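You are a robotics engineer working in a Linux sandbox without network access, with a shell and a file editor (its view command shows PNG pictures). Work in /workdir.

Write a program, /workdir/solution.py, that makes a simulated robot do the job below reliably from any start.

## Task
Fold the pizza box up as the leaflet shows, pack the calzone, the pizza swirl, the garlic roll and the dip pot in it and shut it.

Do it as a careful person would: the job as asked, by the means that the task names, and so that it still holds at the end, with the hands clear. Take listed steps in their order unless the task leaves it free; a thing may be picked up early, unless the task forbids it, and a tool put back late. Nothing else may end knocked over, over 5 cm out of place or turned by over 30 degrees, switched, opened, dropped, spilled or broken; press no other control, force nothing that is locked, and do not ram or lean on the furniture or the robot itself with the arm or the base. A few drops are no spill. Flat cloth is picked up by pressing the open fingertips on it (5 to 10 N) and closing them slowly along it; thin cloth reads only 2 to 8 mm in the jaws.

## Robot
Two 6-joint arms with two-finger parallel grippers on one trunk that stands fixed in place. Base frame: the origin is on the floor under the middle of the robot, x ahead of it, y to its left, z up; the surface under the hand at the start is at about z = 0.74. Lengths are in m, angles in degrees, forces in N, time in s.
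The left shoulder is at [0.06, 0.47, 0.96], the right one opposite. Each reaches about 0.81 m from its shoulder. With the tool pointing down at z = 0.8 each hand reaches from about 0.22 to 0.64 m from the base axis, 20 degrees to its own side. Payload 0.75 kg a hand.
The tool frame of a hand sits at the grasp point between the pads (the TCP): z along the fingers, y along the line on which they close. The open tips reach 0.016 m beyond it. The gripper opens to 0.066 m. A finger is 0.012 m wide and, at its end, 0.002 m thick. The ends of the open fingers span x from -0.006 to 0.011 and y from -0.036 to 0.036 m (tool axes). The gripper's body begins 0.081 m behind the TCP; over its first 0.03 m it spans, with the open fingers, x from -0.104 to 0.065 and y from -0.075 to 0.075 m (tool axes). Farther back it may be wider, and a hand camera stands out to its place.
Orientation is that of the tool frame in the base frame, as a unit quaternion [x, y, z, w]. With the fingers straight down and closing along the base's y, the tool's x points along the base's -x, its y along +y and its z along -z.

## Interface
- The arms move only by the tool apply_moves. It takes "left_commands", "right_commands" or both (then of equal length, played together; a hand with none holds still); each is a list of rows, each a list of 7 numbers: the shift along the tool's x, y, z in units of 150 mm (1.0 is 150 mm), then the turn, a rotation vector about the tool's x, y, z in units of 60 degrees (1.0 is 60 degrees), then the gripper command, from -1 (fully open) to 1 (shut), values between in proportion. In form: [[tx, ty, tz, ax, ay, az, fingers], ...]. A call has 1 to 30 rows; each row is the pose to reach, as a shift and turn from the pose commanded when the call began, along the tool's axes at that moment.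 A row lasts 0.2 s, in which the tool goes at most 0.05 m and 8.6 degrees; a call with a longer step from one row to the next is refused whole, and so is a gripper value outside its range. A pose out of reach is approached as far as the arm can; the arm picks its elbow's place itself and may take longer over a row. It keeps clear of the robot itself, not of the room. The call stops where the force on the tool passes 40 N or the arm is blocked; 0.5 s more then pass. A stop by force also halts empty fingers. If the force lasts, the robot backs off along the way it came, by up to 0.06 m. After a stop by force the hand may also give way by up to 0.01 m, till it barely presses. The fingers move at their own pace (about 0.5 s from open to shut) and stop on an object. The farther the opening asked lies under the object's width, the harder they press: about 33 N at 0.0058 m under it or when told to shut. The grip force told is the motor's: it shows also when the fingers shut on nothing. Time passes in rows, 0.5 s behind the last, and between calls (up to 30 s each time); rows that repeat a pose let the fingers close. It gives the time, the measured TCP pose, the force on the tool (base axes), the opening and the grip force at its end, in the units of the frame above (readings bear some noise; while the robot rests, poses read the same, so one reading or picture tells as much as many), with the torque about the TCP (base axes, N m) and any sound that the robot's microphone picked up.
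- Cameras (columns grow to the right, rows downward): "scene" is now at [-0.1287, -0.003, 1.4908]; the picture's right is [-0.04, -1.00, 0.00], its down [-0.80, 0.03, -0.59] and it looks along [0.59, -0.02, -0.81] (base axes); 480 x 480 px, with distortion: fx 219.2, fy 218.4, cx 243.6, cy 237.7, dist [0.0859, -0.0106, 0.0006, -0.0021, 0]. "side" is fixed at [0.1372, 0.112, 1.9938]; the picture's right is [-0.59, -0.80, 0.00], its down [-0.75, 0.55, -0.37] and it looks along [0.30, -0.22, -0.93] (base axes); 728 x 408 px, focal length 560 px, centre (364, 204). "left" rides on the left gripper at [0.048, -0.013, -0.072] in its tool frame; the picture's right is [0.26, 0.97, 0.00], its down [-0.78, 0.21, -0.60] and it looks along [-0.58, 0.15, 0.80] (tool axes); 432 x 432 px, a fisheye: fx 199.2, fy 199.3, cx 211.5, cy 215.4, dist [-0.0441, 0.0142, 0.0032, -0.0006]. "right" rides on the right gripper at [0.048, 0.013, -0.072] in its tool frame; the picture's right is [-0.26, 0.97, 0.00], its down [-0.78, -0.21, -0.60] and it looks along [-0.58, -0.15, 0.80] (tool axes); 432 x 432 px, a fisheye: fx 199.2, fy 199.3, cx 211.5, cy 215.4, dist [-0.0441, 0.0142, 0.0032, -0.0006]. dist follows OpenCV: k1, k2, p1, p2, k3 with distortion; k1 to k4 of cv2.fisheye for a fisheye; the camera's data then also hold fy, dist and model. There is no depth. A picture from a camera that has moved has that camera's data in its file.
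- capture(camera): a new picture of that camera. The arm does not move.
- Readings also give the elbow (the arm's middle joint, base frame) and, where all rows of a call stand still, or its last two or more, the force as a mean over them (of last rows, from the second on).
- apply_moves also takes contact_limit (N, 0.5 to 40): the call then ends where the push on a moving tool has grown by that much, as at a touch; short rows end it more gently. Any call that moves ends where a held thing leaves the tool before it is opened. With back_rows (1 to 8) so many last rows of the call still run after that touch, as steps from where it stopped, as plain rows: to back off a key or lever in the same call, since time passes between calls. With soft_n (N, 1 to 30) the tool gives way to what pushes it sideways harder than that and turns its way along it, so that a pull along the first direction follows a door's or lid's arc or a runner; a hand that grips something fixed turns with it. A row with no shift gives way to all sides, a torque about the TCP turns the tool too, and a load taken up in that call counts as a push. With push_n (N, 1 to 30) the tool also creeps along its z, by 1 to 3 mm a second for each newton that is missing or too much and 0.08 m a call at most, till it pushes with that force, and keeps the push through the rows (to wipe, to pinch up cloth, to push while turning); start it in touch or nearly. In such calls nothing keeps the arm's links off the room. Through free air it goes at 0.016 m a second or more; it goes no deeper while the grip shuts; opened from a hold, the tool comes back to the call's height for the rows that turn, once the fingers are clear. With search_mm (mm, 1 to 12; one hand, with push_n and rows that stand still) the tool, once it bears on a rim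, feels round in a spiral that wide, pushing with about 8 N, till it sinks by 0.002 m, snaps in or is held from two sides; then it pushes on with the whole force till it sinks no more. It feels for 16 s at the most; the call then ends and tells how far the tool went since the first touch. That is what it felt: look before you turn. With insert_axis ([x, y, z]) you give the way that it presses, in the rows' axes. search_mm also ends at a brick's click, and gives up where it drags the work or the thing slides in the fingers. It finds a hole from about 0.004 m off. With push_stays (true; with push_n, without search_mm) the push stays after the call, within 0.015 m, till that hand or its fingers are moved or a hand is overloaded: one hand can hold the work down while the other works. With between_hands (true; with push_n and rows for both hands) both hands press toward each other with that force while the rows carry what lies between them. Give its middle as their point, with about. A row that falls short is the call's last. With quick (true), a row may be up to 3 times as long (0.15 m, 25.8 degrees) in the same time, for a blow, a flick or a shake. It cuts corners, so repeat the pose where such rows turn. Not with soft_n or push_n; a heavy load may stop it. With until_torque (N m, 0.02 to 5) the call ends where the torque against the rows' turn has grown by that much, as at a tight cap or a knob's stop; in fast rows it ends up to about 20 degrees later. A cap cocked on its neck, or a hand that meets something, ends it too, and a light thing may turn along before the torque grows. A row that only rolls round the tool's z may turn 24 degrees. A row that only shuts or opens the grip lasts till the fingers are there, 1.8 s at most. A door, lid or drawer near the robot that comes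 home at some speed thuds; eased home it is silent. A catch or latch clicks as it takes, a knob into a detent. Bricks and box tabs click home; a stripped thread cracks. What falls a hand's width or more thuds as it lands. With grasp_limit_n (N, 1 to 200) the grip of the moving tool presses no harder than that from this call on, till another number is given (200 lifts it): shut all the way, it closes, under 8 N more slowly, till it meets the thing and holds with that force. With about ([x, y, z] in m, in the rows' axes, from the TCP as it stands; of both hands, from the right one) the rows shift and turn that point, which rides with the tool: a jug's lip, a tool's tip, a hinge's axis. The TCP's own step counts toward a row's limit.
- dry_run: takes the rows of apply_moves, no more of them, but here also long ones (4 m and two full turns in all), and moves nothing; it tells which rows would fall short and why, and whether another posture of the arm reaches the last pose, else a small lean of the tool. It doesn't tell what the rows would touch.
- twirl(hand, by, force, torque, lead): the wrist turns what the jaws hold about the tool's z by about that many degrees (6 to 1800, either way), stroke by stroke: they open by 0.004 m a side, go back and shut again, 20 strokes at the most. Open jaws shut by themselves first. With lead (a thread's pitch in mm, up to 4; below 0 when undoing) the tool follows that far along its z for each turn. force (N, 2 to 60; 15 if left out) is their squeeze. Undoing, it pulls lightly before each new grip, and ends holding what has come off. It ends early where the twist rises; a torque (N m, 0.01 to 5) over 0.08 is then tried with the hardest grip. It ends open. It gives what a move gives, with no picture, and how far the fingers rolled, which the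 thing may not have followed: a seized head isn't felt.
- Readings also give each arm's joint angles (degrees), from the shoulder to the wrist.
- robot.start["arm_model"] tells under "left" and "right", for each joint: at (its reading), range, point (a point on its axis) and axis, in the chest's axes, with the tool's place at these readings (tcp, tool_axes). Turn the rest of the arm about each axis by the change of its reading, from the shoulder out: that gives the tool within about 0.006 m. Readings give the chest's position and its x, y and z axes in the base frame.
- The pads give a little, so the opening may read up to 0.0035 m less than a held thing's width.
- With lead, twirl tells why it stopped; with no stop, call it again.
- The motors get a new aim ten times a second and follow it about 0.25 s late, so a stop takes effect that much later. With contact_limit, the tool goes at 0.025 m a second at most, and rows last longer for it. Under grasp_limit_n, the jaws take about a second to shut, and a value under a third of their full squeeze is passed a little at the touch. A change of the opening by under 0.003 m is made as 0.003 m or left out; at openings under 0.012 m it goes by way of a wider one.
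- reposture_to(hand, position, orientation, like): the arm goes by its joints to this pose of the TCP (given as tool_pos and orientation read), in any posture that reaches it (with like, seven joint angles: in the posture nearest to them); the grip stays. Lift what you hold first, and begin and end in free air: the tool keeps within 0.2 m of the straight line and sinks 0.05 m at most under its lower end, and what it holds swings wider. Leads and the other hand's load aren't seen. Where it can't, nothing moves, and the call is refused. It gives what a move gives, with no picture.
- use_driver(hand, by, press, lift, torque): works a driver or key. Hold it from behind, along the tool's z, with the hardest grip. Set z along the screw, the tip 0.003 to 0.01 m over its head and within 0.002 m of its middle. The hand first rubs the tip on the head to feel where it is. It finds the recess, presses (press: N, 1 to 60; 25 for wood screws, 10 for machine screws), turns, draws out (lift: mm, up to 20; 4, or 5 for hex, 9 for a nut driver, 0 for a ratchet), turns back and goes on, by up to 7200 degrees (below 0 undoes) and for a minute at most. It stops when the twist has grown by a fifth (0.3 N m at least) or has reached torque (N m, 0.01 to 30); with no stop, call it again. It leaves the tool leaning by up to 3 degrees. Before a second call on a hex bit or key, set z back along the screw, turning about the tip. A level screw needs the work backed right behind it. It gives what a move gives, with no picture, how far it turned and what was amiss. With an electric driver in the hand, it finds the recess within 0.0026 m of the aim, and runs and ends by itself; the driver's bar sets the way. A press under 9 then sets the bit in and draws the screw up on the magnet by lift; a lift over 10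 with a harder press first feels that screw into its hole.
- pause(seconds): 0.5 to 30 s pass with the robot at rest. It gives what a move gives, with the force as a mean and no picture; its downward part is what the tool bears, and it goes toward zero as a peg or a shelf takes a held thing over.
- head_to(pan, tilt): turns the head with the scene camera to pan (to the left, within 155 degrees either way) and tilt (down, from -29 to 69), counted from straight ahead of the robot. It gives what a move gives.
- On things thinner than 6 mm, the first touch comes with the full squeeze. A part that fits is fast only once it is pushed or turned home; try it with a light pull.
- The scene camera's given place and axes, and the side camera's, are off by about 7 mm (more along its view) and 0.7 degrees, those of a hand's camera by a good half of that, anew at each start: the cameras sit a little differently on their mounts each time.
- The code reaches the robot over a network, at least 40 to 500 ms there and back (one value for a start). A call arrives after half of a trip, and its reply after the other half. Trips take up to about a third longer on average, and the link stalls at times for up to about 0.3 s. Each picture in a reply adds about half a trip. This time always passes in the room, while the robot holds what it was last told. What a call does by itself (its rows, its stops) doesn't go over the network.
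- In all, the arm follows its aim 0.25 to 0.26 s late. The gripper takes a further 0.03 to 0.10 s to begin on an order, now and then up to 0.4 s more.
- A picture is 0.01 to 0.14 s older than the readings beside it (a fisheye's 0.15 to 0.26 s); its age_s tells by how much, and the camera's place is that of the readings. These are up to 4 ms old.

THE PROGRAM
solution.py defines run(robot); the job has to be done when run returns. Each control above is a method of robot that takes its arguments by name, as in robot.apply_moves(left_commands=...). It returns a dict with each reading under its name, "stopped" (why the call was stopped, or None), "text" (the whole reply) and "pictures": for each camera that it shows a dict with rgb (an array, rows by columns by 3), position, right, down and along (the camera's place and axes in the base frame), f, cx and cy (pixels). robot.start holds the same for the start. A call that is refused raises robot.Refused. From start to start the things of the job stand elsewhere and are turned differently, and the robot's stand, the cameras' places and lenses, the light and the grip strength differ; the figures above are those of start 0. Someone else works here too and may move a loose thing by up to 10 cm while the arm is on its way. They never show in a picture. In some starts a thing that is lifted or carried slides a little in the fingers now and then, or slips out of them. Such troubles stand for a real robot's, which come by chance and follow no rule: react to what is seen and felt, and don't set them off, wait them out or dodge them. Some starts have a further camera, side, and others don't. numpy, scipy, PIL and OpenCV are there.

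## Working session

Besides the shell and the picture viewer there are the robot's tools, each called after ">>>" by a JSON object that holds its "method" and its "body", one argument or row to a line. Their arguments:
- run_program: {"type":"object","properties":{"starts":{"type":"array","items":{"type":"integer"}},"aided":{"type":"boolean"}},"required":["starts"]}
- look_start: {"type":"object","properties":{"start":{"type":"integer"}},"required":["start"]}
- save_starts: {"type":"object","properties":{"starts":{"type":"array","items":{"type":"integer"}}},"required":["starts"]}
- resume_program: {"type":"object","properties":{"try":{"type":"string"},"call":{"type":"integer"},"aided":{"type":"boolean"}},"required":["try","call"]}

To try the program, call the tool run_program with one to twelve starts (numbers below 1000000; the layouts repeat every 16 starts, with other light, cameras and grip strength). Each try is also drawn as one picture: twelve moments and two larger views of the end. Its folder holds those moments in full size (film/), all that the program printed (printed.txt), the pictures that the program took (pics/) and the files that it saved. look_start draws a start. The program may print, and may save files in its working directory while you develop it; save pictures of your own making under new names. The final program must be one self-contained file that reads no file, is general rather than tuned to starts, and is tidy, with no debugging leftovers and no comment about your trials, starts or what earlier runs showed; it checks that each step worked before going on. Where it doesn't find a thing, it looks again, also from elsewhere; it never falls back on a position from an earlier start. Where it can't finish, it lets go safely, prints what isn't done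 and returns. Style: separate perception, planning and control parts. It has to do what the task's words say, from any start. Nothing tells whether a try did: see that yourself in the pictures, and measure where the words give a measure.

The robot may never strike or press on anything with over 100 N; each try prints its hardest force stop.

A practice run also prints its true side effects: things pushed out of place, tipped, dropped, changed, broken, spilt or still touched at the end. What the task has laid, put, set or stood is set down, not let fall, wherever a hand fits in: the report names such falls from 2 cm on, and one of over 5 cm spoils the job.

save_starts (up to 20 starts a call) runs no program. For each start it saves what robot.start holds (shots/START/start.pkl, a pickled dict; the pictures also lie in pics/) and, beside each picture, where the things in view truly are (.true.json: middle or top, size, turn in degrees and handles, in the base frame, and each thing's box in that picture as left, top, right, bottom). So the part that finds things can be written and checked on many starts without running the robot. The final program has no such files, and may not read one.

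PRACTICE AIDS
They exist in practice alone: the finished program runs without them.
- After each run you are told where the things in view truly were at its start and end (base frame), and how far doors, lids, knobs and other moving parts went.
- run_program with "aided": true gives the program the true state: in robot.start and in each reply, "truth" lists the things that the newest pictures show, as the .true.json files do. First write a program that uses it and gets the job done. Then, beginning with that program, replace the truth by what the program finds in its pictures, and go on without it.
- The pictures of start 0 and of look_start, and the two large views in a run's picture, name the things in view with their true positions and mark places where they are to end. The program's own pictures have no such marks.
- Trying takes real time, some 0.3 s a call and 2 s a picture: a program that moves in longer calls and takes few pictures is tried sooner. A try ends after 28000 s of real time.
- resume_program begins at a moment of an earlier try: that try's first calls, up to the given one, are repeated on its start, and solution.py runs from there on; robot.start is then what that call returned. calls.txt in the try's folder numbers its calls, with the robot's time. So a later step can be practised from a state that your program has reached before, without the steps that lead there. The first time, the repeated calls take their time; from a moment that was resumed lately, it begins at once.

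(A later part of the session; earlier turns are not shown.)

```bash
cd /workdir; cat src/job.py
```

```text
from control import *

# ---------------------------------------------------------------------------
# Control: moving about, looking, and shifting the box
# ---------------------------------------------------------------------------


class Workplace:
    """The two arms, what is known of the room and the box, and the moves that every step needs."""

    def __init__(self, robot):
        self.robot = robot
        self.arms = self.left, self.right = Arm(robot, "left"), Arm(robot, "right")
        self.box = self.room = self.planner = self.eye = None
        self.food = {}

    def parking(self, arm):
        return Aim.tip_at(np.array([330, 490 * np.sign(arm.shoulder[1]), TABLE + 280]), DOWN, OPEN)

    def scene(self):
        picture = self.robot.capture(camera="scene")["pictures"]["scene"]
        return View(picture, self.eye or stated_frame(picture))

    def discover(self):
        """Find the blank and the room with the scene camera."""
        for pan, tilt in ((-12, 54), (0, 48), (-25, 58)):
            self.robot.head_to(pan=pan, tilt=tilt)
            self.eye = None
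            view = self.scene()
            self.box = find_blank(view)
            count, share = support(self.box, [view])
            if count > 150 and share > 0.6:
                self.room = survey(view, self.box)
                self.planner = Planner(self.room, [arm.shoulder for arm in self.arms])
                return view
        raise Failure("the flat box is not in sight")

    def prepare(self):
        """Survey the table, and calibrate the arms and the cameras on the flat blank."""
        for arm in self.arms:
            self.park(arm)
        for _ in range(3):
            self.discover()
            shots = []
            for arm in self.arms:
                shots.append([])
                for aim in calibration_poses(arm, self.box, self.room):
                    self.travel(arm, aim)
                    arm.learn()
                    shots[-1].append(arm.shoot())
                self.park(arm)
            view = self.scene()
            if norm(find_blank(view).place - self.box.place) > 4:
                continue
            fits, blank, agreeing = calibrate(shots, self.box)
            if agreeing >= 0.7:
                for arm, fit in zip(self.arms, fits):
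                    arm.calibrate(*fit)
                view.frame = blank.frame @ self.box.frame.inverse() @ view.frame
                resect(view, blank, [10] * 3 + [0.7] * 3)
                self.box, self.eye = blank, view.frame
                self.room = self.planner.room = survey(view, blank)
                return
        raise Failure("the cameras' pictures of the blank do not agree")

    def travel(self, arm, aim):
        """Fly to an aim, by way of higher points where the direct way is not clear."""
        def raised(end, height):
            return end.shifted(Z * max(0, TABLE + height - end.frame.p[2])).opened(aim.width)

        needed, best = min(25, self.planner.headroom([arm.aim, aim], self.box).min() - 5), (-np.inf, None)
        routes = [[]] + [[raised(arm.aim, height), raised(aim, height)] for height in (140, 210, 290)]
        for route in routes + [[route[0], self.parking(arm).opened(aim.width), route[1]] for route in routes[1:]]:
            path, angles = [], [arm.wanted]
            for point in route + [aim]:
                leg = arm.flight(point, angles[-1])
                if leg is None:
                    break
                path, angles = path + leg[0], angles + leg[1]
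            else:
                best = max(best, (self.planner.headroom(path, self.box).min(), (path, angles[1:])), key=lambda way: way[0])
                if best[0] >= needed:
                    break
        if best[0] < min(needed, 0):
            raise Failure(f"the {arm.name} arm has no clear way to {np.round(aim.frame.p)}")
        arm.play(*best[1], 0)
        arm.realign()

    def park(self, arm):
        if self.planner is None:
            arm.fly(self.parking(arm))
        elif norm(arm.aim.frame.p - self.parking(arm).frame.p) > 30:
            self.travel(arm, self.parking(arm))

    def withdraw(self, arm):
        """Let go of whatever the hand holds or presses, and back out along the fingers."""
        arm.engaged = False
        if norm(arm.aim.frame.p - self.parking(arm).frame.p) < 30:
            return
        squeezing = 1 < arm.width < 20 or arm.width > arm.aim.width + 2
        arm.restart(arm.aim.width, arm.commanded)
        with suppress(Failure):
            arm.move(arm.aim.opened(min(OPEN, arm.width + 16 * squeezing)), hold=3)
        for way in ([arm.aim.backed(30), arm.aim.backed(60).shifted(Z * 30)], [arm.aim.shifted(Z * 70)]):
            with suppress(Failure):
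                return arm.move(*way)

    def clear(self):
        """Both hands off the work and out of the scene camera's way."""
        for arm in self.arms:
            self.withdraw(arm)
        for arm in self.arms:
            with suppress(Failure):
                self.park(arm)

    def look(self, views):
        """Update the box from pictures; where it is not in them, find it from the head and fail."""
        found = track(self.box, views) or track(self.box, views, wide=True)
        if found is None:
            self.clear()
            self.box = self.box.at((track(self.box, [self.scene()], wide=True) or self.box).place)
            raise Failure("the box is not where it was")
        self.box = found

    def make_way(self, arm):
        for other in self.arms:
            if other is not arm and not other.engaged:
                self.park(other)

    def inspect(self, name):
        """See from above how far a crease is folded, if that is not known."""
        if name in self.box.unsure:
            self.make_way(self.right)
            views = []
            for aim in overviews(self.right, self.box, name):
                self.travel(self.right, aim)
                views.append(self.right.view())
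            self.look(views)

    def approach(self, arm, kind, name=None, work=None, hover=lambda plan: plan.hover()):
        """Get the box to a place that suits a manoeuvre and the hand over it; the manoeuvre, from a fresh look."""
        work = [(kind, name)] if work is None else work
        for enough in (12, 6, 0, -10, -15):
            self.station(work)
            self.make_way(arm)
            self.travel(arm, hover(self.planner.manoeuvre(kind, name, self.box)))
            arm.learn()
            before = self.box
            self.look([arm.view()])
            if norm((self.box.place - before.place) * [1, 1, 3]) < 45 and self.better_place(work, enough) is None:
                return self.planner.manoeuvre(kind, name, self.box)
        raise Failure("the box does not stay where it is needed")

    def handle(self, goal):
        """The raised side by which the box is best taken to a place, or None."""
        ends = np.array([self.box.place, goal.place])
        margins = {name: self.planner.margins(Straddle, name, self.box, ends).min(1).max()
                   for name in SIDES if self.box.angles[name] > 65}
        return max(margins, key=margins.get) if max(margins.values(), default=-np.inf) > -10 else None

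    def better_place(self, work, enough=12, held=False):
        """The box at a place that suits the work clearly better than its own, unless that leaves enough margin.

        Only a box that can be held by a side is turned.
        """
        margin = self.planner.rate(work, self.box, self.box.place[None])[0] if work else np.inf
        if margin < enough:
            goal, best = self.planner.best_place(work, self.box)
            if not held and self.handle(goal) is None:
                goal, best = self.planner.best_place(work, self.box, may_turn=False)
            if best > margin + (3 if held else 7) and norm((goal.place - self.box.place) * [1, 1, 3]) > 10:
                return goal
        return None

    def station(self, work):
        """Move the box if the work cannot well be done where it is."""
        goal = self.better_place(work)
        if goal is None:
            return
        self.unhold()
        side = self.handle(goal)
        if side:
            self.carry(self.approach(self.right, Straddle, side, work=[]), goal)
            self.right.move(self.right.aim.shifted(-Z * 3))
            self.unpinch()
        else:
            self.slide(self.approach(self.right, Slide, work=[]), goal)

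    def carry(self, grip, goal):
        """Take the box by a side and draw it to a place."""
        self.pinch(grip, 20, 0)
        self.right.reach(self.right.aim.shifted(Z * 3), type(grip)(goal, grip.option, grip.name).gripping(90, 20).shifted(Z * 3))
        self.box = goal

    def slide(self, plan, goal):
        """Drag the box to a place, going on by as much as the hand stays behind."""
        arm, press = self.right, -Z * 21
        arm.reach(plan.aim().shifted(Z * 8))
        arm.move(plan.aim(), plan.aim().pushing(press), step=3, hold=3)
        hold, place = arm.frame.inverse() @ plan.box.frame, goal.place
        for _ in range(3):
            arm.move(Slide(goal.at(place), 0).aim().pushing(press), step=8, swing=3, hold=2)
            self.box = self.box.at(Box(arm.frame @ hold).place)
            place = place + goal.place - self.box.place
        there = Slide(self.box, 0).aim()
        arm.move(there.pushing(press), there, there.shifted(Z * 5), there.shifted(Z * 100))

    def pinch(self, grip, depth, lean):
        """Take a raised flap between the right hand's fingers, whose squeeze brings it in line with them."""
        arm, before, angle = self.right, self.box, self.box.angles[grip.name]

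        def around(angle, inner=0.0, outer=0.0):
            width = CARD + depth * sin(abs(90 + lean - angle)) + inner + outer
            aim = grip.on_flap(angle, grip.length - depth, lean, width, -1)
            return aim.shifted(-inner * grip.outer * aim.frame.R[:, 1])

        wide, shut = around(angle, 10, 10 + 0.4 * max(0, 90 - angle)), around(angle).opened(0)
        self.box = before.loosened({grip.name: (1, 106)})
        arm.reach(wide.backed(depth + 15))
        arm.reach(wide, step=12)
        arm.move(around(angle, 5, 5), shut, shut, shut, around(90 + lean).opened(0), step=5, hold=2, grasp_limit_n=200)
        if arm.sensed("finger_force") < 15:
            arm.grip(14, 3)
            arm.grip(0, 5)
        self.check_pinch()
        self.box, arm.engaged = before, True

    def check_pinch(self):
        if not 0.8 < self.right.width < 7:
            raise Failure("the right hand does not hold the card")

    def unpinch(self):
        self.right.move(self.right.aim.opened(24), hold=4)
        self.right.move(self.right.aim.backed(60))
        self.right.engaged = False

    def hold(self, aim, press):
        """Keep the box in place with the left hand's shut fingers."""
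        self.travel(self.left, aim.shifted(Z * 80))
        self.left.reach(aim.shifted(Z * 8))
        self.left.move(aim, aim.pushing(-Z * press), step=3, hold=2)
        self.left.engaged = True

    def unhold(self):
        if self.left.engaged:
            self.left.move(self.left.aim.shifted(Z * 3), self.left.aim.shifted(Z * 80))
            self.left.engaged = False


# ---------------------------------------------------------------------------
# Control: the steps of the job
# ---------------------------------------------------------------------------

FRONT = {"front wall": (0, 99), "curl": (0, 96)}
LID = {"back wall": (0, 96), "lid": (0, 96), "flap": (20, 120)}
LID_AJAR = {"back wall": (24, 96), "lid": (2, 98), "flap": (53, 98)}


class Job(Workplace):
    """Each step looks at what is there, does what is still missing and looks again."""

    def span(self, plan, angle):
        """Set the inner fingertip down firmly and close the outer one on the flap's edge; the pivot's place and the press.

        A flat flap is first nudged up, as far as its crease's friction keeps it, for a deeper hold.
        """
        arm, reach, flat = self.right, plan.reach(angle), isinstance(plan, Prise)
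        inside = min(20, OPEN - 3.5 - reach)
        width, floor = min(reach + inside + 5, OPEN), reach - 8 if angle < 24 else 14
        level, share = (-atan2(CARD, width), 0.3) if flat else (-1.5, 0)
        arm.reach(plan.standing(inside, level, width, 12 + plan.length * sin(angle)))
        arm.reach(plan.standing(inside, level, width, 6), step=10)
        arm.move(plan.standing(inside, level, width), plan.standing(inside, level, width, -1, -Z * 22, share), step=3, hold=3)
        force = -Z * 22 * np.clip(27 / max(arm.force[2], 1), 0.9, 1.6)
        if flat:
            arm.move(replace(plan.standing(inside, level, width, -1, force, share), width=floor), hold=5, grasp_limit_n=9)
            arm.move(replace(plan.standing(inside, level + 2, arm.width, -1, force), width=floor), swing=1)
            arm.move(replace(plan.standing(inside, level + 2.3, arm.width, -1, force), width=width), hold=3)
            arm.move(plan.standing(inside, level, width, -1, force, share), hold=2)
            force += Z * min(0, arm.contact_force()[2] - 21)
        arm.move(replace(plan.standing(inside, level, width, -1, force, share), width=floor), hold=5, grasp_limit_n=min(plan.GRIP, 11))
        return min(inside, -plan.crease.inverse()(arm.tip(-plan.outer))[0]), force

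    def lever(self, plan):
        """With the inner fingertip as the pivot, draw the flap's edge up on the outer one.

        The grip eases off as the hand leans, so that the pivot does not slide. An upright hand gives way to any twist.
        """
        arm, angle = self.right, self.box.angles[plan.name]
        self.box = self.box.loosened({plan.name: (0, min(angle + 54, 100))})
        inside, force = self.span(plan, angle)
        width, floor, push, twist = arm.width, arm.aim.width, plan.crease.R[:, 0] * plan.PUSH, 0.0
        force -= push / 2
        with suppress(Failure):
            for lean in plan.LEANS:
                grip = min(plan.GRIP, float(np.interp(lean, [-1, 2, 5, 13, 18, 24, 30], [11, 16, 19, 19, 14, 8, 7])))
                stance = plan.standing(inside, lean, width, -1, force).twisting(twist)
                arm.move(replace(stance, width=floor), swing=2, hold=0, grasp_limit_n=grip)
                excess = arm.contact_force() - push - Z * np.interp(lean, [11, 30], [plan.PRESS, 16])
                force += np.clip([0.4 * excess[0], 0.4 * excess[1], max(excess[2], norm(arm.force) - 33)], -8, 8)
                twist += 0.7 * (arm.sensed("torque") @ arm.frame.R[:, 2]) * (plan.option == 0)
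                inside, width = inside - (width - arm.width) / 2, arm.width
                if width < floor + 1 or arm.sensed("finger_force") < 2 or abs(arm.wanted[4]) < plan.BEND + 2:
                    break
            else:
                arm.wait(3)
        clear, width = min(inside + 4, OPEN - 3 - plan.length), min(OPEN, max(width + 12, 40))
        with suppress(Failure):
< truncated lines 309-378 >
...(*[plan.aim(a, 0, flip) for a in np.linspace(plan.goal, 84, 12)[1:]], swing=8)
            self.box = self.box.folded(**{name: 84})
            self.unpinch()
        raise Failure(f"the {name} does not stay turned in")

    def ear_hover(self, plan, roll):
        return plan.aim(self.box.angles[plan.name], 24, roll).shifted(Z * 85)

    def ear_roll(self, plan):
        """The way round, and the twist at the start, with which the wrist can follow an ear all the way."""
        arm, start = self.right, self.box.angles[plan.name]
        for roll in (0, 180, 15, 195, 30, 210):
            q = arm.posture(plan.aim(start, 0, roll).frame)
            way = [plan.aim(a, 0, roll - roll % 180) for a in np.arange(start + roll % 180, plan.goal + 5, 10)]
            if q is not None and abs(q[5]) < 172 and arm.solve(way, q):
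                return roll
        raise Failure(f"the wrist cannot follow the {plan.name}")

    def front_closed(self):
        return self.box.angles["front wall"] > 80 and self.box.angle("curl") > 80

    def scoop(self, plan, held):
        """Crease the front wall, so that it stays off the table."""
        left, right = self.arms
        right.move(held.shifted(Z * plan.LIFT), step=12)
        self.check_pinch()
        before, under, onward = plan.way()
        left.reach(before.shifted(Z * 70), before, step=20)
        left.move(under, step=10)
        right.move(held, held.pushing(-Z * 8), step=10, hold=2)
        left.move(onward, step=8)
        self.push_front(plan, 50, 42)
        left.wait(6)
        left.move(plan.behind(65), plan.behind(40), plan.behind(40).backed(80), step=15)

    def push_front(self, plan, start, tilt):
        for wall in np.linspace(start, 90, 4):
            self.left.move(plan.behind(wall, tilt), step=6)
            self.left.settle(1, 2.5)

    def roll_over(self, plan):
        """Roll the inner wall over the ears and squeeze it up to the front wall."""
        arm, angles = self.left, self.box.angles
        keys, wall, curl = plan.KEYS, angles["front wall"], angles["wall top"] + angles["inner wall"]
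        if curl > 55:
            self.travel(arm, plan.behind(wall - 10, 48).backed(70))
            arm.reach(plan.behind(wall - 10, 48).backed(20))
            self.push_front(plan, wall - 10, 48)
            keys = [key for key in keys if key[1] >= np.clip(curl - 15, 70, 140)]
        else:
            before, under = plan.entry()
            arm.reach(before.shifted(Z * 80), before)
            arm.move(under, step=8)
            keys = [key for key in keys if key[0] > min(wall + 3, 74)]
        for key in keys:
            arm.move(plan.aim(*key), step=6, swing=3, grasp_limit_n=200)
            arm.settle(1, 2.5)
        self.squeeze(arm, Seat(self.box, 0))

    def squeeze(self, arm, plan):
        """Close the inner wall up, then draw it down and ease the grip, so that the tabs sink into their slots."""
        self.box = self.box.loosened(FRONT)
        arm.move(plan.around(35), step=5)
        arm.settle(3, 2.5)
        shut = plan.around(9).opened(0)
        arm.move(plan.around(22), shut.pushing(-Z * 4), step=3, hold=8, grasp_limit_n=200)
        for _ in range(4):
            if arm.width > 9.5:
                arm.wait(5)
        arm.move(shut.shifted(-Z * 2).pushing(-Z * 16), hold=15)
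        arm.move(shut.shifted(-Z * 2).pushing(-Z * 8), hold=20, grasp_limit_n=8)
        if arm.width < 13:
            self.box = self.box.folded(front_wall=90, wall_top=78, inner_wall=101, **{ear: 90 for ear in EARS[2:]})
        arm.move(shut.opened(30 if self.front_closed() else OPEN), hold=4, grasp_limit_n=200)
        arm.move(arm.aim.shifted(Z * 100))

    def seat_tabs(self, plan):
        """Press on the rolled wall, harder and harder, until both tabs have clicked; failing that, squeeze it again."""
        arm, seat = self.right, plan.on_top()
        self.travel(arm, seat.shifted(Z * 60))
        arm.reach(seat.shifted(Z * 7))
        for press in (10, 16, 22, 28):
            if not self.tabs_home() and norm(arm.force) < 26 and arm.tip()[2] > TABLE + 42:
                arm.move(seat.pushing(-Z * press), step=4, hold=4)
        arm.move(seat, seat.shifted(Z * 60), step=15)
        if not self.tabs_home():
            self.travel(arm, plan.around(35, 100).shifted(self.box.frame.R[:, 1] * 8))
            arm.reach(plan.around(35, 60).shifted(self.box.frame.R[:, 1] * 8))
            arm.move(plan.around(35, 30).shifted(self.box.frame.R[:, 1] * 8), step=10)
            self.squeeze(arm, plan)

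    def tabs_home(self):
        return self.left.clicks + self.right.clicks >= 2

    def fold_front(self):
        """Raise the front wall, roll the inner wall over the ears and press its tabs home."""
        left, right = self.arms
        self.unhold()
        for _ in range(9):
            if self.tabs_home():
                self.box = self.box.folded(front_wall=90, wall_top=82, inner_wall=97)
                return
            self.inspect("front wall")
            if self.front_closed():
                self.seat_tabs(self.approach(right, Seat))
                continue
            kind = Scoop if self.box.angles["front wall"] < 33 else RollOver
            work = [(kind, None)]
            grip = self.approach(right, Handle, "near side", work if self.better_place([(Handle, "near side")]) else [])
            self.carry(grip, self.better_place(work, Planner.AMPLE, held=True) or self.box)
            held = Handle(self.box).held()
            right.move(held, held.pushing(-Z * 8), hold=2)
            self.check_pinch()
            plan = self.approach(left, kind, work=[])
            self.box = self.box.loosened(FRONT)
            if kind is Scoop:
                self.scoop(plan, held)
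            else:
                self.roll_over(plan)
            self.unpinch()
        raise Failure("the front wall's tabs do not click home")

    def lift_lid(self):
        """Crease the back wall, the lid and the flap, and leave the lid standing open."""
        arm, work = self.right, [(LidLift, None)]
        if "lid" in self.box.unsure:
            self.look([self.scene()])
        if self.box.raised() < 12:
            self.prise("flap")
        plan = self.approach(self.left, LidLift, work=work, hover=lambda plan: plan.hold().shifted(Z * 120))
        self.hold(plan.hold(), 12)
        plan = self.approach(arm, LidLift, work=[])
        keys = [plan.start()] + plan.KEYS[1:]
        self.pinch(Straddle(self.box, 0, "flap"), plan.DEPTH, keys[0][2] - 90)
        self.box = self.box.loosened(LID)
        for before, key in zip(keys, keys[1:]):
            arm.move(*[plan.aim(*step) for step in np.linspace(before, key, 9)[1:]])
            self.check_pinch()
            if key in plan.DWELL:
                arm.wait(10)
        self.box = self.box.folded(back_wall=42, lid=14, flap=74, **{ear: 90 for ear in EARS[:2]})
        self.box = self.box.loosened({"back wall": (21, 66), "lid": (3, 39), "flap": (56, 98)})
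        self.unpinch()
        self.unhold()
        self.park(arm)

    def see_food(self, view, middle, reach):
        """Update where the food lies; the pieces that the view shows."""
        seen = find_foods(view, self.room, middle, reach, self.food)
        self.food |= seen
        return seen

    def seek(self, food):
        """Look for a piece of food from above the board, the box and the table round them."""
        board, box = self.room.board_frame, self.box.frame
        for point in (board([-60, 0, 0]), board([70, 0, 0]), (board.p + box.p) / 2, box([0, 40, 0]),
                      board([-150, 0, 0]), board([170, 0, 0]), board([0, 90, 0]), board([100, -130, 0])):
            self.travel(self.left, lookout(self.left, point))
            if food in self.see_food(self.left.view(), point, 190):
                return
        raise Failure(f"the {food} is not in sight")

    def in_box(self, food):
        return np.abs(self.box.frame.inverse()(self.food[food].p)[:2]).max() < 80

    def lies_ready(self, food, plan):
        """Whether a piece of food is seen right under the open fingers."""
        seen = find_foods(self.left.view(), self.room, plan.place.p, 60, {food: plan.place})
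        return food in seen and norm(seen[food].p - plan.place.p) < 12

    def go_over(self, food):
        """Bring the left fingers just over a piece of food that is seen to stay where it is; the way to take it."""
        arm = self.left
        for attempt in range(6):
            if food not in self.food:
                self.seek(food)
            before = self.food[food]
            self.travel(arm, self.planner.picking(food, self.food, self.box).hover())
            arm.learn()
            if food not in self.see_food(arm.view(), before.p, 130):
                self.seek(food)
            if norm(self.food[food].p - before.p) < 15:
                plan = self.planner.picking(food, self.food, self.box)
                self.travel(arm, plan.hover())
                arm.reach(plan.aim().backed(35))
                if attempt > 2 or self.lies_ready(food, plan):
                    return plan
                arm.move(plan.hover())
        raise Failure(f"the {food} does not stay where it is seen")

    def carry_food(self, plan, goal):
        """Take a piece of food to a goal, or else put it back; whether it was in the fingers all the way."""
        arm = self.left
        arm.reach(plan.aim(), step=12)
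        arm.grip(0, 9, grasp_limit_n=4)
        if not self.loaded():
            return self.release()
        try:
            arm.move(plan.aim().shifted(Z * (TABLE + 67 - plan.place.p[2])).opened(0), step=15)
            return self.set_down(goal)
        except Failure:
            self.set_down(plan.aim())
            raise

    def loaded(self):
        return self.left.width > 25

    def set_down(self, goal):
        arm = self.left
        if self.loaded():
            self.travel(arm, goal.shifted(Z * 63).opened(0))
        if self.loaded():
            arm.reach(goal.shifted(Z * 11).opened(0), step=15)
            arm.reach(goal.opened(0), step=6)
        return self.release()

    def release(self):
        """Open the left hand a little and raise it; whether it held anything."""
        arm, held = self.left, self.loaded()
        arm.grip(min(arm.width + 11, OPEN) if held else 50)
        arm.move(arm.aim.shifted(Z * 25), arm.aim.shifted(Z * 80), step=15)
        return held

    def pack(self, food):
        """Bring a piece of food to its slot; one that lies off its slot in the box is moved if the fingers fit round it."""
        for attempt in range(6):
            slots = self.approach(self.left, Packing, work=[(Packing, None), (Closing, None)])
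            self.see_food(self.left.view(), self.box.frame.p, 110)
            if food not in self.food:
                self.seek(food)
            if self.in_box(food) and (attempt > 3 or norm(self.food[food].p - slots.slot(food).p) < 22
                                      or self.planner.picking(food, self.food, self.box).margin < 0):
                return
            plan = self.go_over(food)
            del self.food[food]
            if self.carry_food(plan, slots.aim(food, plan.hold)):
                self.food[food] = slots.slot(food)
        raise Failure(f"the {food} does not get into the box")

    def shut(self):
        for _ in range(4):
            if "lid" not in self.box.unsure:
                self.close_lid()
            self.clear()
            self.box = self.box.folded(back_wall=88, lid=92, flap=87).loosened(LID_AJAR)
            self.look([self.scene()])
            if self.box.raised() > 173:
                return
        raise Failure("the lid does not stay shut")

    def close_lid(self):
        """Push the lid over, tuck its flap in behind the front wall and press it home."""
        left, right = self.arms
        plan = self.approach(left, Closing)
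        wall, lid = self.box.angles["back wall"], self.box.angles["lid"]
        forward = self.box.frame.R[:, 1]
        self.hold(plan.hold(), 12)
        self.box = self.box.loosened(LID_AJAR)
        way = [plan.on_lid(angle, lid) for angle in np.linspace(wall, 90, 9)]
        self.travel(right, way[0].shifted(-forward * 70 + Z * 40))
        right.reach(way[0].shifted(-forward * 40))
        right.move(*way, *[plan.on_lid(90, angle) for angle in np.linspace(lid, 45, 5)[1:]])
        left.move(left.aim.shifted(Z * 4), left.aim.shifted(forward * 60 + Z * 60))
        left.engaged = False
        right.move(*[plan.on_lid(90, angle) for angle in (52, 60, 68)])
        right.rest()
        self.box = self.box.folded(back_wall=90, lid=67, flap=74).loosened({"lid": (55, 79), "flap": (53, 98)})
        left.reach(plan.corner(69, 74, 8, 62).shifted(forward * 40 + Z * 70))
        self.look([left.view()])
        plan, self.box = Closing(self.box, 0), self.box.loosened(LID_AJAR)
        corner = plan.corner(self.box.angles["lid"] + 2, 74, 8, 62)
        left.reach(corner.shifted(forward * 3 + Z * 15))
        left.reach(corner, step=6)
        left.rest()
        right.move(right.aim.shifted(Z * 10 - forward * 10), plan.backstop(30, 40), plan.backstop(20))
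        right.reach(plan.backstop(1), step=10)
        right.rest()
        for key in plan.TUCK:
            left.reach(plan.corner(*key), step=4, swing=3, hold=2)
        left.move(plan.corner(83, 90, 10, 45), plan.corner(84, 90, 8, 62), step=4, swing=3, hold=2)
        left.reach(plan.corner(90, 90, 8, 62), step=6, swing=3, hold=3)
        right.move(plan.backstop(25), plan.backstop(25, 100))
        left.move(left.aim.shifted(Z * 100))

    def steps(self):
        yield "survey the table", self.prepare
        for name in SIDES:
            yield f"fold up the {name}", partial(self.fold_up, name)
        for name in EARS:
            yield f"turn in the {name}", partial(self.turn_ear, name)
        yield "lock the front wall", self.fold_front
        for name in ("far wing", "near wing"):
            yield f"fold the {name}", partial(self.fold_up, name)
        yield "raise the lid", self.lift_lid
        for food in Packing.SLOTS:
            yield f"pack the {food}", partial(self.pack, food)
        yield "shut the lid", self.shut

    def attempt(self, step, tries=4):
        """Do a step, clearing the hands and starting it again where it fails; the last trouble, or None."""
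        for _ in range(tries):
            try:
                return step()
            except (Failure, self.robot.Refused) as error:
                trouble = error
            self.clear()
        return trouble


def run(robot):
    job = Job(robot)
    steps = list(job.steps())
    for number, (_, step) in enumerate(steps):
        trouble = job.attempt(step)
        if trouble:
            print(f"Stopped because {trouble}. Not done: {', '.join(label for label, _ in steps[number:])}.")
            return
    job.clear()
    print("The box is folded, packed and shut.")
```

```bash
cd /workdir; sed -n 305,382p src/job.py; cat src/control.py
```

```text
            else:
                arm.wait(3)
        clear, width = min(inside + 4, OPEN - 3 - plan.length), min(OPEN, max(width + 12, 40))
        with suppress(Failure):
            arm.move(plan.standing(inside, lean, arm.width, 0.5), plan.standing(clear, lean, width, 2), hold=2)
        way = [plan.standing(clear, lean, width, 10), plan.standing(clear, lean / 2, width, 22 + plan.length)]
        arm.move(*way if arm.solve(way) else [arm.aim.backed(30 + plan.length)], hold=0)

    def overfold(self, name, seconds):
        arm = self.right
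        self.approach(arm, Straddle, name, [])
        goal = self.better_place([(Overfold, name)], Planner.AMPLE, held=True) or self.box
        plan = self.planner.manoeuvre(Overfold, name, goal)
        grip = Overfold(self.box, plan.option, name)
        self.travel(arm, grip.hover())
        end = name.split()[0]
        nearby = {f"{end} front ear": (-60, 15), f"{end} back ear": (-60, 15), f"{end} wing": (0, 21)}
        self.box = self.box.loosened({name: (1, 106)} | (nearby if name.endswith("side") else {}))
        self.pinch(grip, plan.DEPTH, -8)
        arm.move(plan.gripping(85, plan.DEPTH))
        self.box = self.box.at(goal.place)
        self.check_pinch()
        arm.move(*plan.way())
        arm.wait(seconds)
        arm.move(*plan.way()[::-1])
        self.box = self.box.folded(**{name: 88}).loosened({name: (61, 106)})
        self.unpinch()

    def prise(self, name):
        """Lever a flap up until the fingers can take it."""
        for enough in [52] * 9 + [44] * 5:
            self.inspect(name)
            if self.box.angles[name] >= enough:
                return
            self.lever(self.approach(self.right, Prise if self.box.angles[name] < 12 else Lever, name))
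        raise Failure(f"the {name} does not come up")

    def fold_up(self, name):
        """Fold a side or a wing so that it stays upright."""
        for enough in (84, 84, 80, 76):
            self.prise(name)
            if self.box.angles[name] >= enough:
                return
            self.overfold(name, 30 if name.endswith("side") else 20)
        raise Failure(f"the {name} does not stay upright")

    def turn_ear(self, name):
        arm = self.right
        self.inspect(name)
        for enough in (76, 76, 70, 65):
            work = [(Ear, other) for other in (EARS[:3] if name in EARS[:3] else [name])]
            self.station(work)
            anchor = Ear(self.box, 0, name).hold()
            if not self.left.engaged or norm(anchor.frame.p - self.left.aim.frame.p) > 25:
                self.unhold()
                self.hold(self.approach(self.left, Ear, name, work=work, hover=lambda plan: plan.hold().shifted(Z * 90)).hold(), 10)
            angle = self.box.angles[name]
            self.box = self.box.loosened({name: (angle - 12, angle + 12) if angle < 70 else (angle - 45, 111)})
            plan = self.approach(arm, Ear, name, [], lambda plan: self.ear_hover(plan, self.ear_roll(plan)))
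            start, roll = self.box.angles[name], self.ear_roll(plan)
            if start >= enough:
                return
            twist, flip = roll % 180, roll - roll % 180
            self.travel(arm, self.ear_hover(plan, roll))
            self.box = self.box.loosened({name: (-60, 111)})
            arm.reach(plan.aim(start, 24, roll).shifted(Z * 24))
            arm.reach(plan.aim(start, 24, roll), step=12)
            arm.move(*[plan.aim(start + twist * s, 24 - 16 * s, roll - twist * s) for s in (0.25, 0.5, 0.75, 1)],
                     plan.aim(start + twist, 0, flip), hold=4, grasp_limit_n=200)
            self.check_pinch()
            arm.move(*[plan.aim(a, 0, flip, 2) for a in np.linspace(start + twist, plan.goal, 28)[1:]], swing=8)
            arm.wait(4)
            self.check_pinch()
            arm.move(*[plan.aim(a, 0, flip) for a in np.linspace(plan.goal, 84, 12)[1:]], swing=8)
            self.box = self.box.folded(**{name: 84})
            self.unpinch()
        raise Failure(f"the {name} does not stay turned in")

from plans import *

# ---------------------------------------------------------------------------
# Control: the arms
# ---------------------------------------------------------------------------

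JOINT_STIFFNESS = np.array([58, 345, 295, 13, 48, 36.0])
JOINT_FRICTION = np.array([0.25, 0.15, 0.37, 0.3, 0.22, 0.3])


class Arm:
    """One arm, in true coordinates.

    `zero` holds the calibrated errors of the joint readings. Commands lead the wanted joint angles
    by the friction lag of each joint and by the give that the wanted wrench causes.
    """

    def __init__(self, robot, name):
        self.robot, self.name, self.reply = robot, name, robot.start
        chest = Frame(np.array(robot.start["chest axes"]).T, 1000 * np.array(robot.start["chest position"]))
        self.kin = Kinematics(robot.start["arm_model"][name], Frame(p=chest.p))
        self.shoulder = self.kin.points[1]
        self.zero, self.mount = np.zeros(6), Frame()
        self.seat = self.reading.inverse() @ stated_frame(robot.start["pictures"][name])
        self.sag = np.array([0, -0.35, 0, 0, 0, 0])
        self.engaged, self.adrift, self.clicks = False, False, 0
        self.restart(self.width)

    def restart(self, width, commanded=None):
        """Go on from the measured pose, which after a stop is also the commanded one."""
        self.commanded = commanded or self.reading
        self.wanted = self.joints
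        self.lead = np.zeros(6)
        self.aim = Aim(self.frame, width)

    def calibrate(self, zero, mount):
        self.zero, self.mount = zero, mount
        self.aim = replace(self.aim, frame=self.kin.forward(self.wanted + zero))

    def call(self, control, **arguments):
        self.reply = getattr(self.robot, control)(**arguments)
        self.clicks += str(self.reply.get("heard")).count("click")

    def sensed(self, key):
        return self.reply[f"{self.name}_{key}"]

    @property
    def reading(self):
        return Frame(Rotation.from_quat(self.sensed("orientation")).as_matrix(),
                     1000 * np.array(self.sensed("tool_pos")))

    @property
    def joints(self):
        return self.kin.inverse(self.reading, np.array(self.sensed("joint angles"))[Kinematics.JOINTS])[0]

    @property
    def frame(self):
        return self.kin.forward(self.joints + self.zero)

    @property
    def width(self):
        return 1000 * self.sensed("grip_width")

    @property
    def force(self):
        return np.array(self.reply.get(f"{self.name}_mean force", self.sensed("ft_force")))

    def contact_force(self):
        """The force on the tool after a move, less what the friction of shoulder and elbow adds to the reading."""
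        falling, rising = self.lag
        shoulder, elbow = ((2 * self.lead - falling - rising) / (rising - falling))[1:3].clip(-1, 1)
        return self.force - 6 * shoulder * Z - 6.5 * elbow * unit((self.aim.frame.p - self.shoulder) * [1, 1, 0])

    @property
    def load(self):
        """For each joint, its load relative to the usual one; only the shoulder's varies much."""
        tool, points, _ = self.kin.chain(self.wanted)
        levers = np.hypot(*(np.array([points[2], points[4], tool.p]) - self.shoulder)[:, :2].T)
        return np.array([1, levers @ [0.75, 0.85, 0.4] / 610, 1, 1, 1, 1])

    @property
    def lag(self):
        """How far each joint stays behind its command when falling and when rising."""
        load = self.load
        return self.sag * load + np.outer([-1, 1], JOINT_FRICTION + [0, 0.48 * load[1], 0, 0, 0, 0])

    def tip(self, side=0):
        return self.frame(fingertip(side, self.width))

    def solve(self, path, q=None):
        """The aims and joint readings along a path, closer where a joint turns fast; None if the arm cannot follow."""
        q = (self.wanted if q is None else q) + self.zero
        aims, angles, ahead = [replace(self.aim, frame=self.kin.forward(q))], [], path[::-1]
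        while ahead:
            following, reached = self.kin.inverse(ahead[-1].frame, q)
            if reached and np.abs(following - q).max() < 20:
                q = following
                aims.append(ahead.pop())
                angles.append(q - self.zero)
                continue
            between = aims[-1].way_to(ahead[-1], 0.5, 0.15)
            if len(between) < 2:
                return None
            ahead.append(between[len(between) // 2 - 1])
        return aims[1:], angles

    def posture(self, frame):
        """The joint readings for a tool frame with the elbow up and the wrist bent down, or None."""
        away = frame(-WRIST * Z) - self.shoulder
        upper, forearm = np.degrees(link_slopes(away))
        q = np.array([atan2(away[1], away[0]) * self.kin.axes[0][2], 78.8 - upper, 11.2 + upper - forearm, 0, 0, 0])
        pitch = np.cross(self.kin.forward(q).R[:, 2], frame.R[:, 2])
        for joint, column, wanted in ((3, 1, pitch), (4, 2, frame.R[:, 2]), (5, 1, frame.R[:, 1])):
            tool, _, axes = self.kin.chain(q)
            q[joint] = atan2(np.cross(tool.R[:, column], wanted) @ axes[joint], tool.R[:, column] @ wanted)
        q, reached = self.kin.inverse(frame, q)
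        return q - self.zero if reached else None

    def flight(self, aim, start):
        """The aims and joint readings on a way joint by joint, no lower or farther ahead than its ends; None if out of reach."""
        goal, first = self.posture(aim.frame), self.kin.forward(start + self.zero)
        if goal is None:
            return None
        shares = np.linspace(0, 1, 2 + int(max(np.abs(goal - start).max() / 7, norm(aim.frame.p - first.p) / 40)))[1:]
        angles = [start + (goal - start) * s for s in shares]
        for i, q in enumerate(angles):
            frame = self.kin.forward(q + self.zero)
            shift = (X * min(0, max(aim.frame.p[0], first.p[0]) + 20 - frame.p[0])
                     + Z * max(0, min(aim.frame.p[2], first.p[2]) - frame.p[2]))
            if norm(shift) > 5:
                angles[i] = self.kin.inverse(frame.shifted(shift), q + self.zero)[0] - self.zero
        return [Aim(self.kin.forward(q + self.zero), aim.width) for q in angles], angles

    def fly(self, aim):
        flight = self.flight(aim, self.wanted)
        if flight is None:
            raise Failure(f"the {self.name} arm cannot reach {np.round(aim.frame.p)}")
        self.play(*flight, 0)

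    def move(self, *aims, step=25, swing=6, hold=1, **options):
        """Go through the aims on straight lines."""
        path = []
        for aim in aims:
            path += (path[-1] if path else self.aim).way_to(aim, step, swing)
        way = self.solve(path)
        if way is None:
            raise Failure(f"the {self.name} arm cannot reach {np.round(aims[-1].frame.p)}")
        self.play(*way, hold, **options)

    def reach(self, *aims, **options):
        """Move to a point in free air and get there exactly."""
        self.move(*aims, **options)
        self.learn()
        self.settle()

    def grip(self, width, rows=4, **options):
        self.move(replace(self.aim, width=width), hold=rows, **options)

    def wait(self, seconds):
        self.call("pause", seconds=seconds)

    def play(self, path, angles, hold, **options):
        rows, self.travel = [], np.zeros(6)
        for aim, q in zip(path, angles):
            change, self.wanted = q - self.wanted, q
            self.travel = np.where(change * self.travel < 0, 0, self.travel) + change
            lag = np.where(change < 0, *self.lag)
            self.lead = self.lead + np.clip(np.abs(change) / 0.15, 0, 1) * (lag - self.lead)
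            rows.append(self.row(aim))
        self.aim = path[-1]
        self.send(rows + rows[-1:] * hold, **options)

    def row(self, aim):
        give = np.degrees(self.kin.jacobian(self.wanted + self.zero)[1].T @ aim.wrench / JOINT_STIFFNESS)
        return Aim(self.kin.forward(self.wanted + self.lead + give), aim.width)

    def send(self, rows, **options):
        """Play commands. A stop for a thing that left the fingers is passed over: holds are checked by the opening."""
        stops = 0
        while rows:
            steps = []
            for row in rows:
                steps += (steps[-1] if steps else Aim(self.commanded, row.width)).way_to(row, 48, 8.3)
            batch, rows, back = steps[:30], steps[30:], self.commanded.inverse()
            commands = [[*(back @ row.frame).p / 150, *turn_vector((back @ row.frame).R) / 60,
                         float(np.clip(1 - 2 * row.width / OPEN, -1, 1))] for row in batch]
            self.call("apply_moves", **{f"{self.name}_commands": commands}, **options)
            self.commanded, stop = batch[-1].frame, self.reply["stopped"] or ""
            slip = re.search(r"row (\d+).*held thing left", stop)
            short = re.search(r"as far as the arm can: row (\d+)", self.reply["text"])
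            if slip and stops < 4:
                self.commanded, rows, stops = self.reading, batch[min(int(slip[1]), len(batch)) - 1:] + rows, stops + 1
            elif stop:
                self.restart(batch[-1].width)
                raise Failure(f"the {self.name} arm {stop}")
            elif short:
                self.commanded, self.adrift = batch[min(int(short[1]), len(batch)) - 1].frame, True
                if norm(self.commanded.p - (batch + rows)[-1].frame.p) > 8:
                    self.restart(batch[-1].width, self.commanded)
                    raise Failure(f"the {self.name} arm fell short")
                return

    def realign(self):
        """After a row that fell short, make the robot's commanded pose the one that is kept here."""
        if self.adrift:
            with suppress(self.robot.Refused):
                self.call("reposture_to", hand=self.name, position=list(self.commanded.p / 1000),
                          orientation=list(Rotation.from_matrix(self.commanded.R).as_quat()), like=list(self.sensed("joint angles")))
                self.adrift = False

    def learn(self):
        """Learn the joints' sag from a move through free air."""
        surprise = self.lead + self.wanted - self.joints - np.where(self.travel < 0, *self.lag)
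        self.sag += 0.4 * surprise / self.load * ((np.abs(self.travel) > 0.3) & (np.abs(surprise) < 2))
        self.travel = np.zeros(6)

    def settle(self, tries=2, tolerance=0.8):
        """Nudge the joints that fell short."""
        for _ in range(tries):
            frame = self.frame
            if norm(frame.p - self.aim.frame.p) < tolerance and norm(turn_vector(frame.R @ self.aim.frame.R.T)) < 0.4:
                break
            short = self.wanted - self.joints
            lead = self.lead + short
            lead = np.where(short > 0, np.maximum(lead, self.lag[1]), np.minimum(lead, self.lag[0]))
            self.lead = self.lead + np.clip(np.abs(short) / 0.15, 0, 1) * (lead - self.lead)
            self.send([self.row(self.aim)] * 2)

    def rest(self):
        """Take the lead out of the command, so that the arm does not creep on while it stands."""
        self.lead = self.lag.mean(0)
        self.send([self.row(self.aim)])

    def shoot(self):
        """A picture from the hand's camera, taken at rest."""
        self.wait(0.5)
        picture = self.robot.capture(camera=self.name)["pictures"][self.name]
        return Shot(picture, self.kin, self.kin.inverse(stated_frame(picture) @ self.seat.inverse(), self.joints)[0], self.seat)

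    def view(self):
        shot = self.shoot()
        return View(shot.picture, shot.frame(self.zero, self.mount))
```

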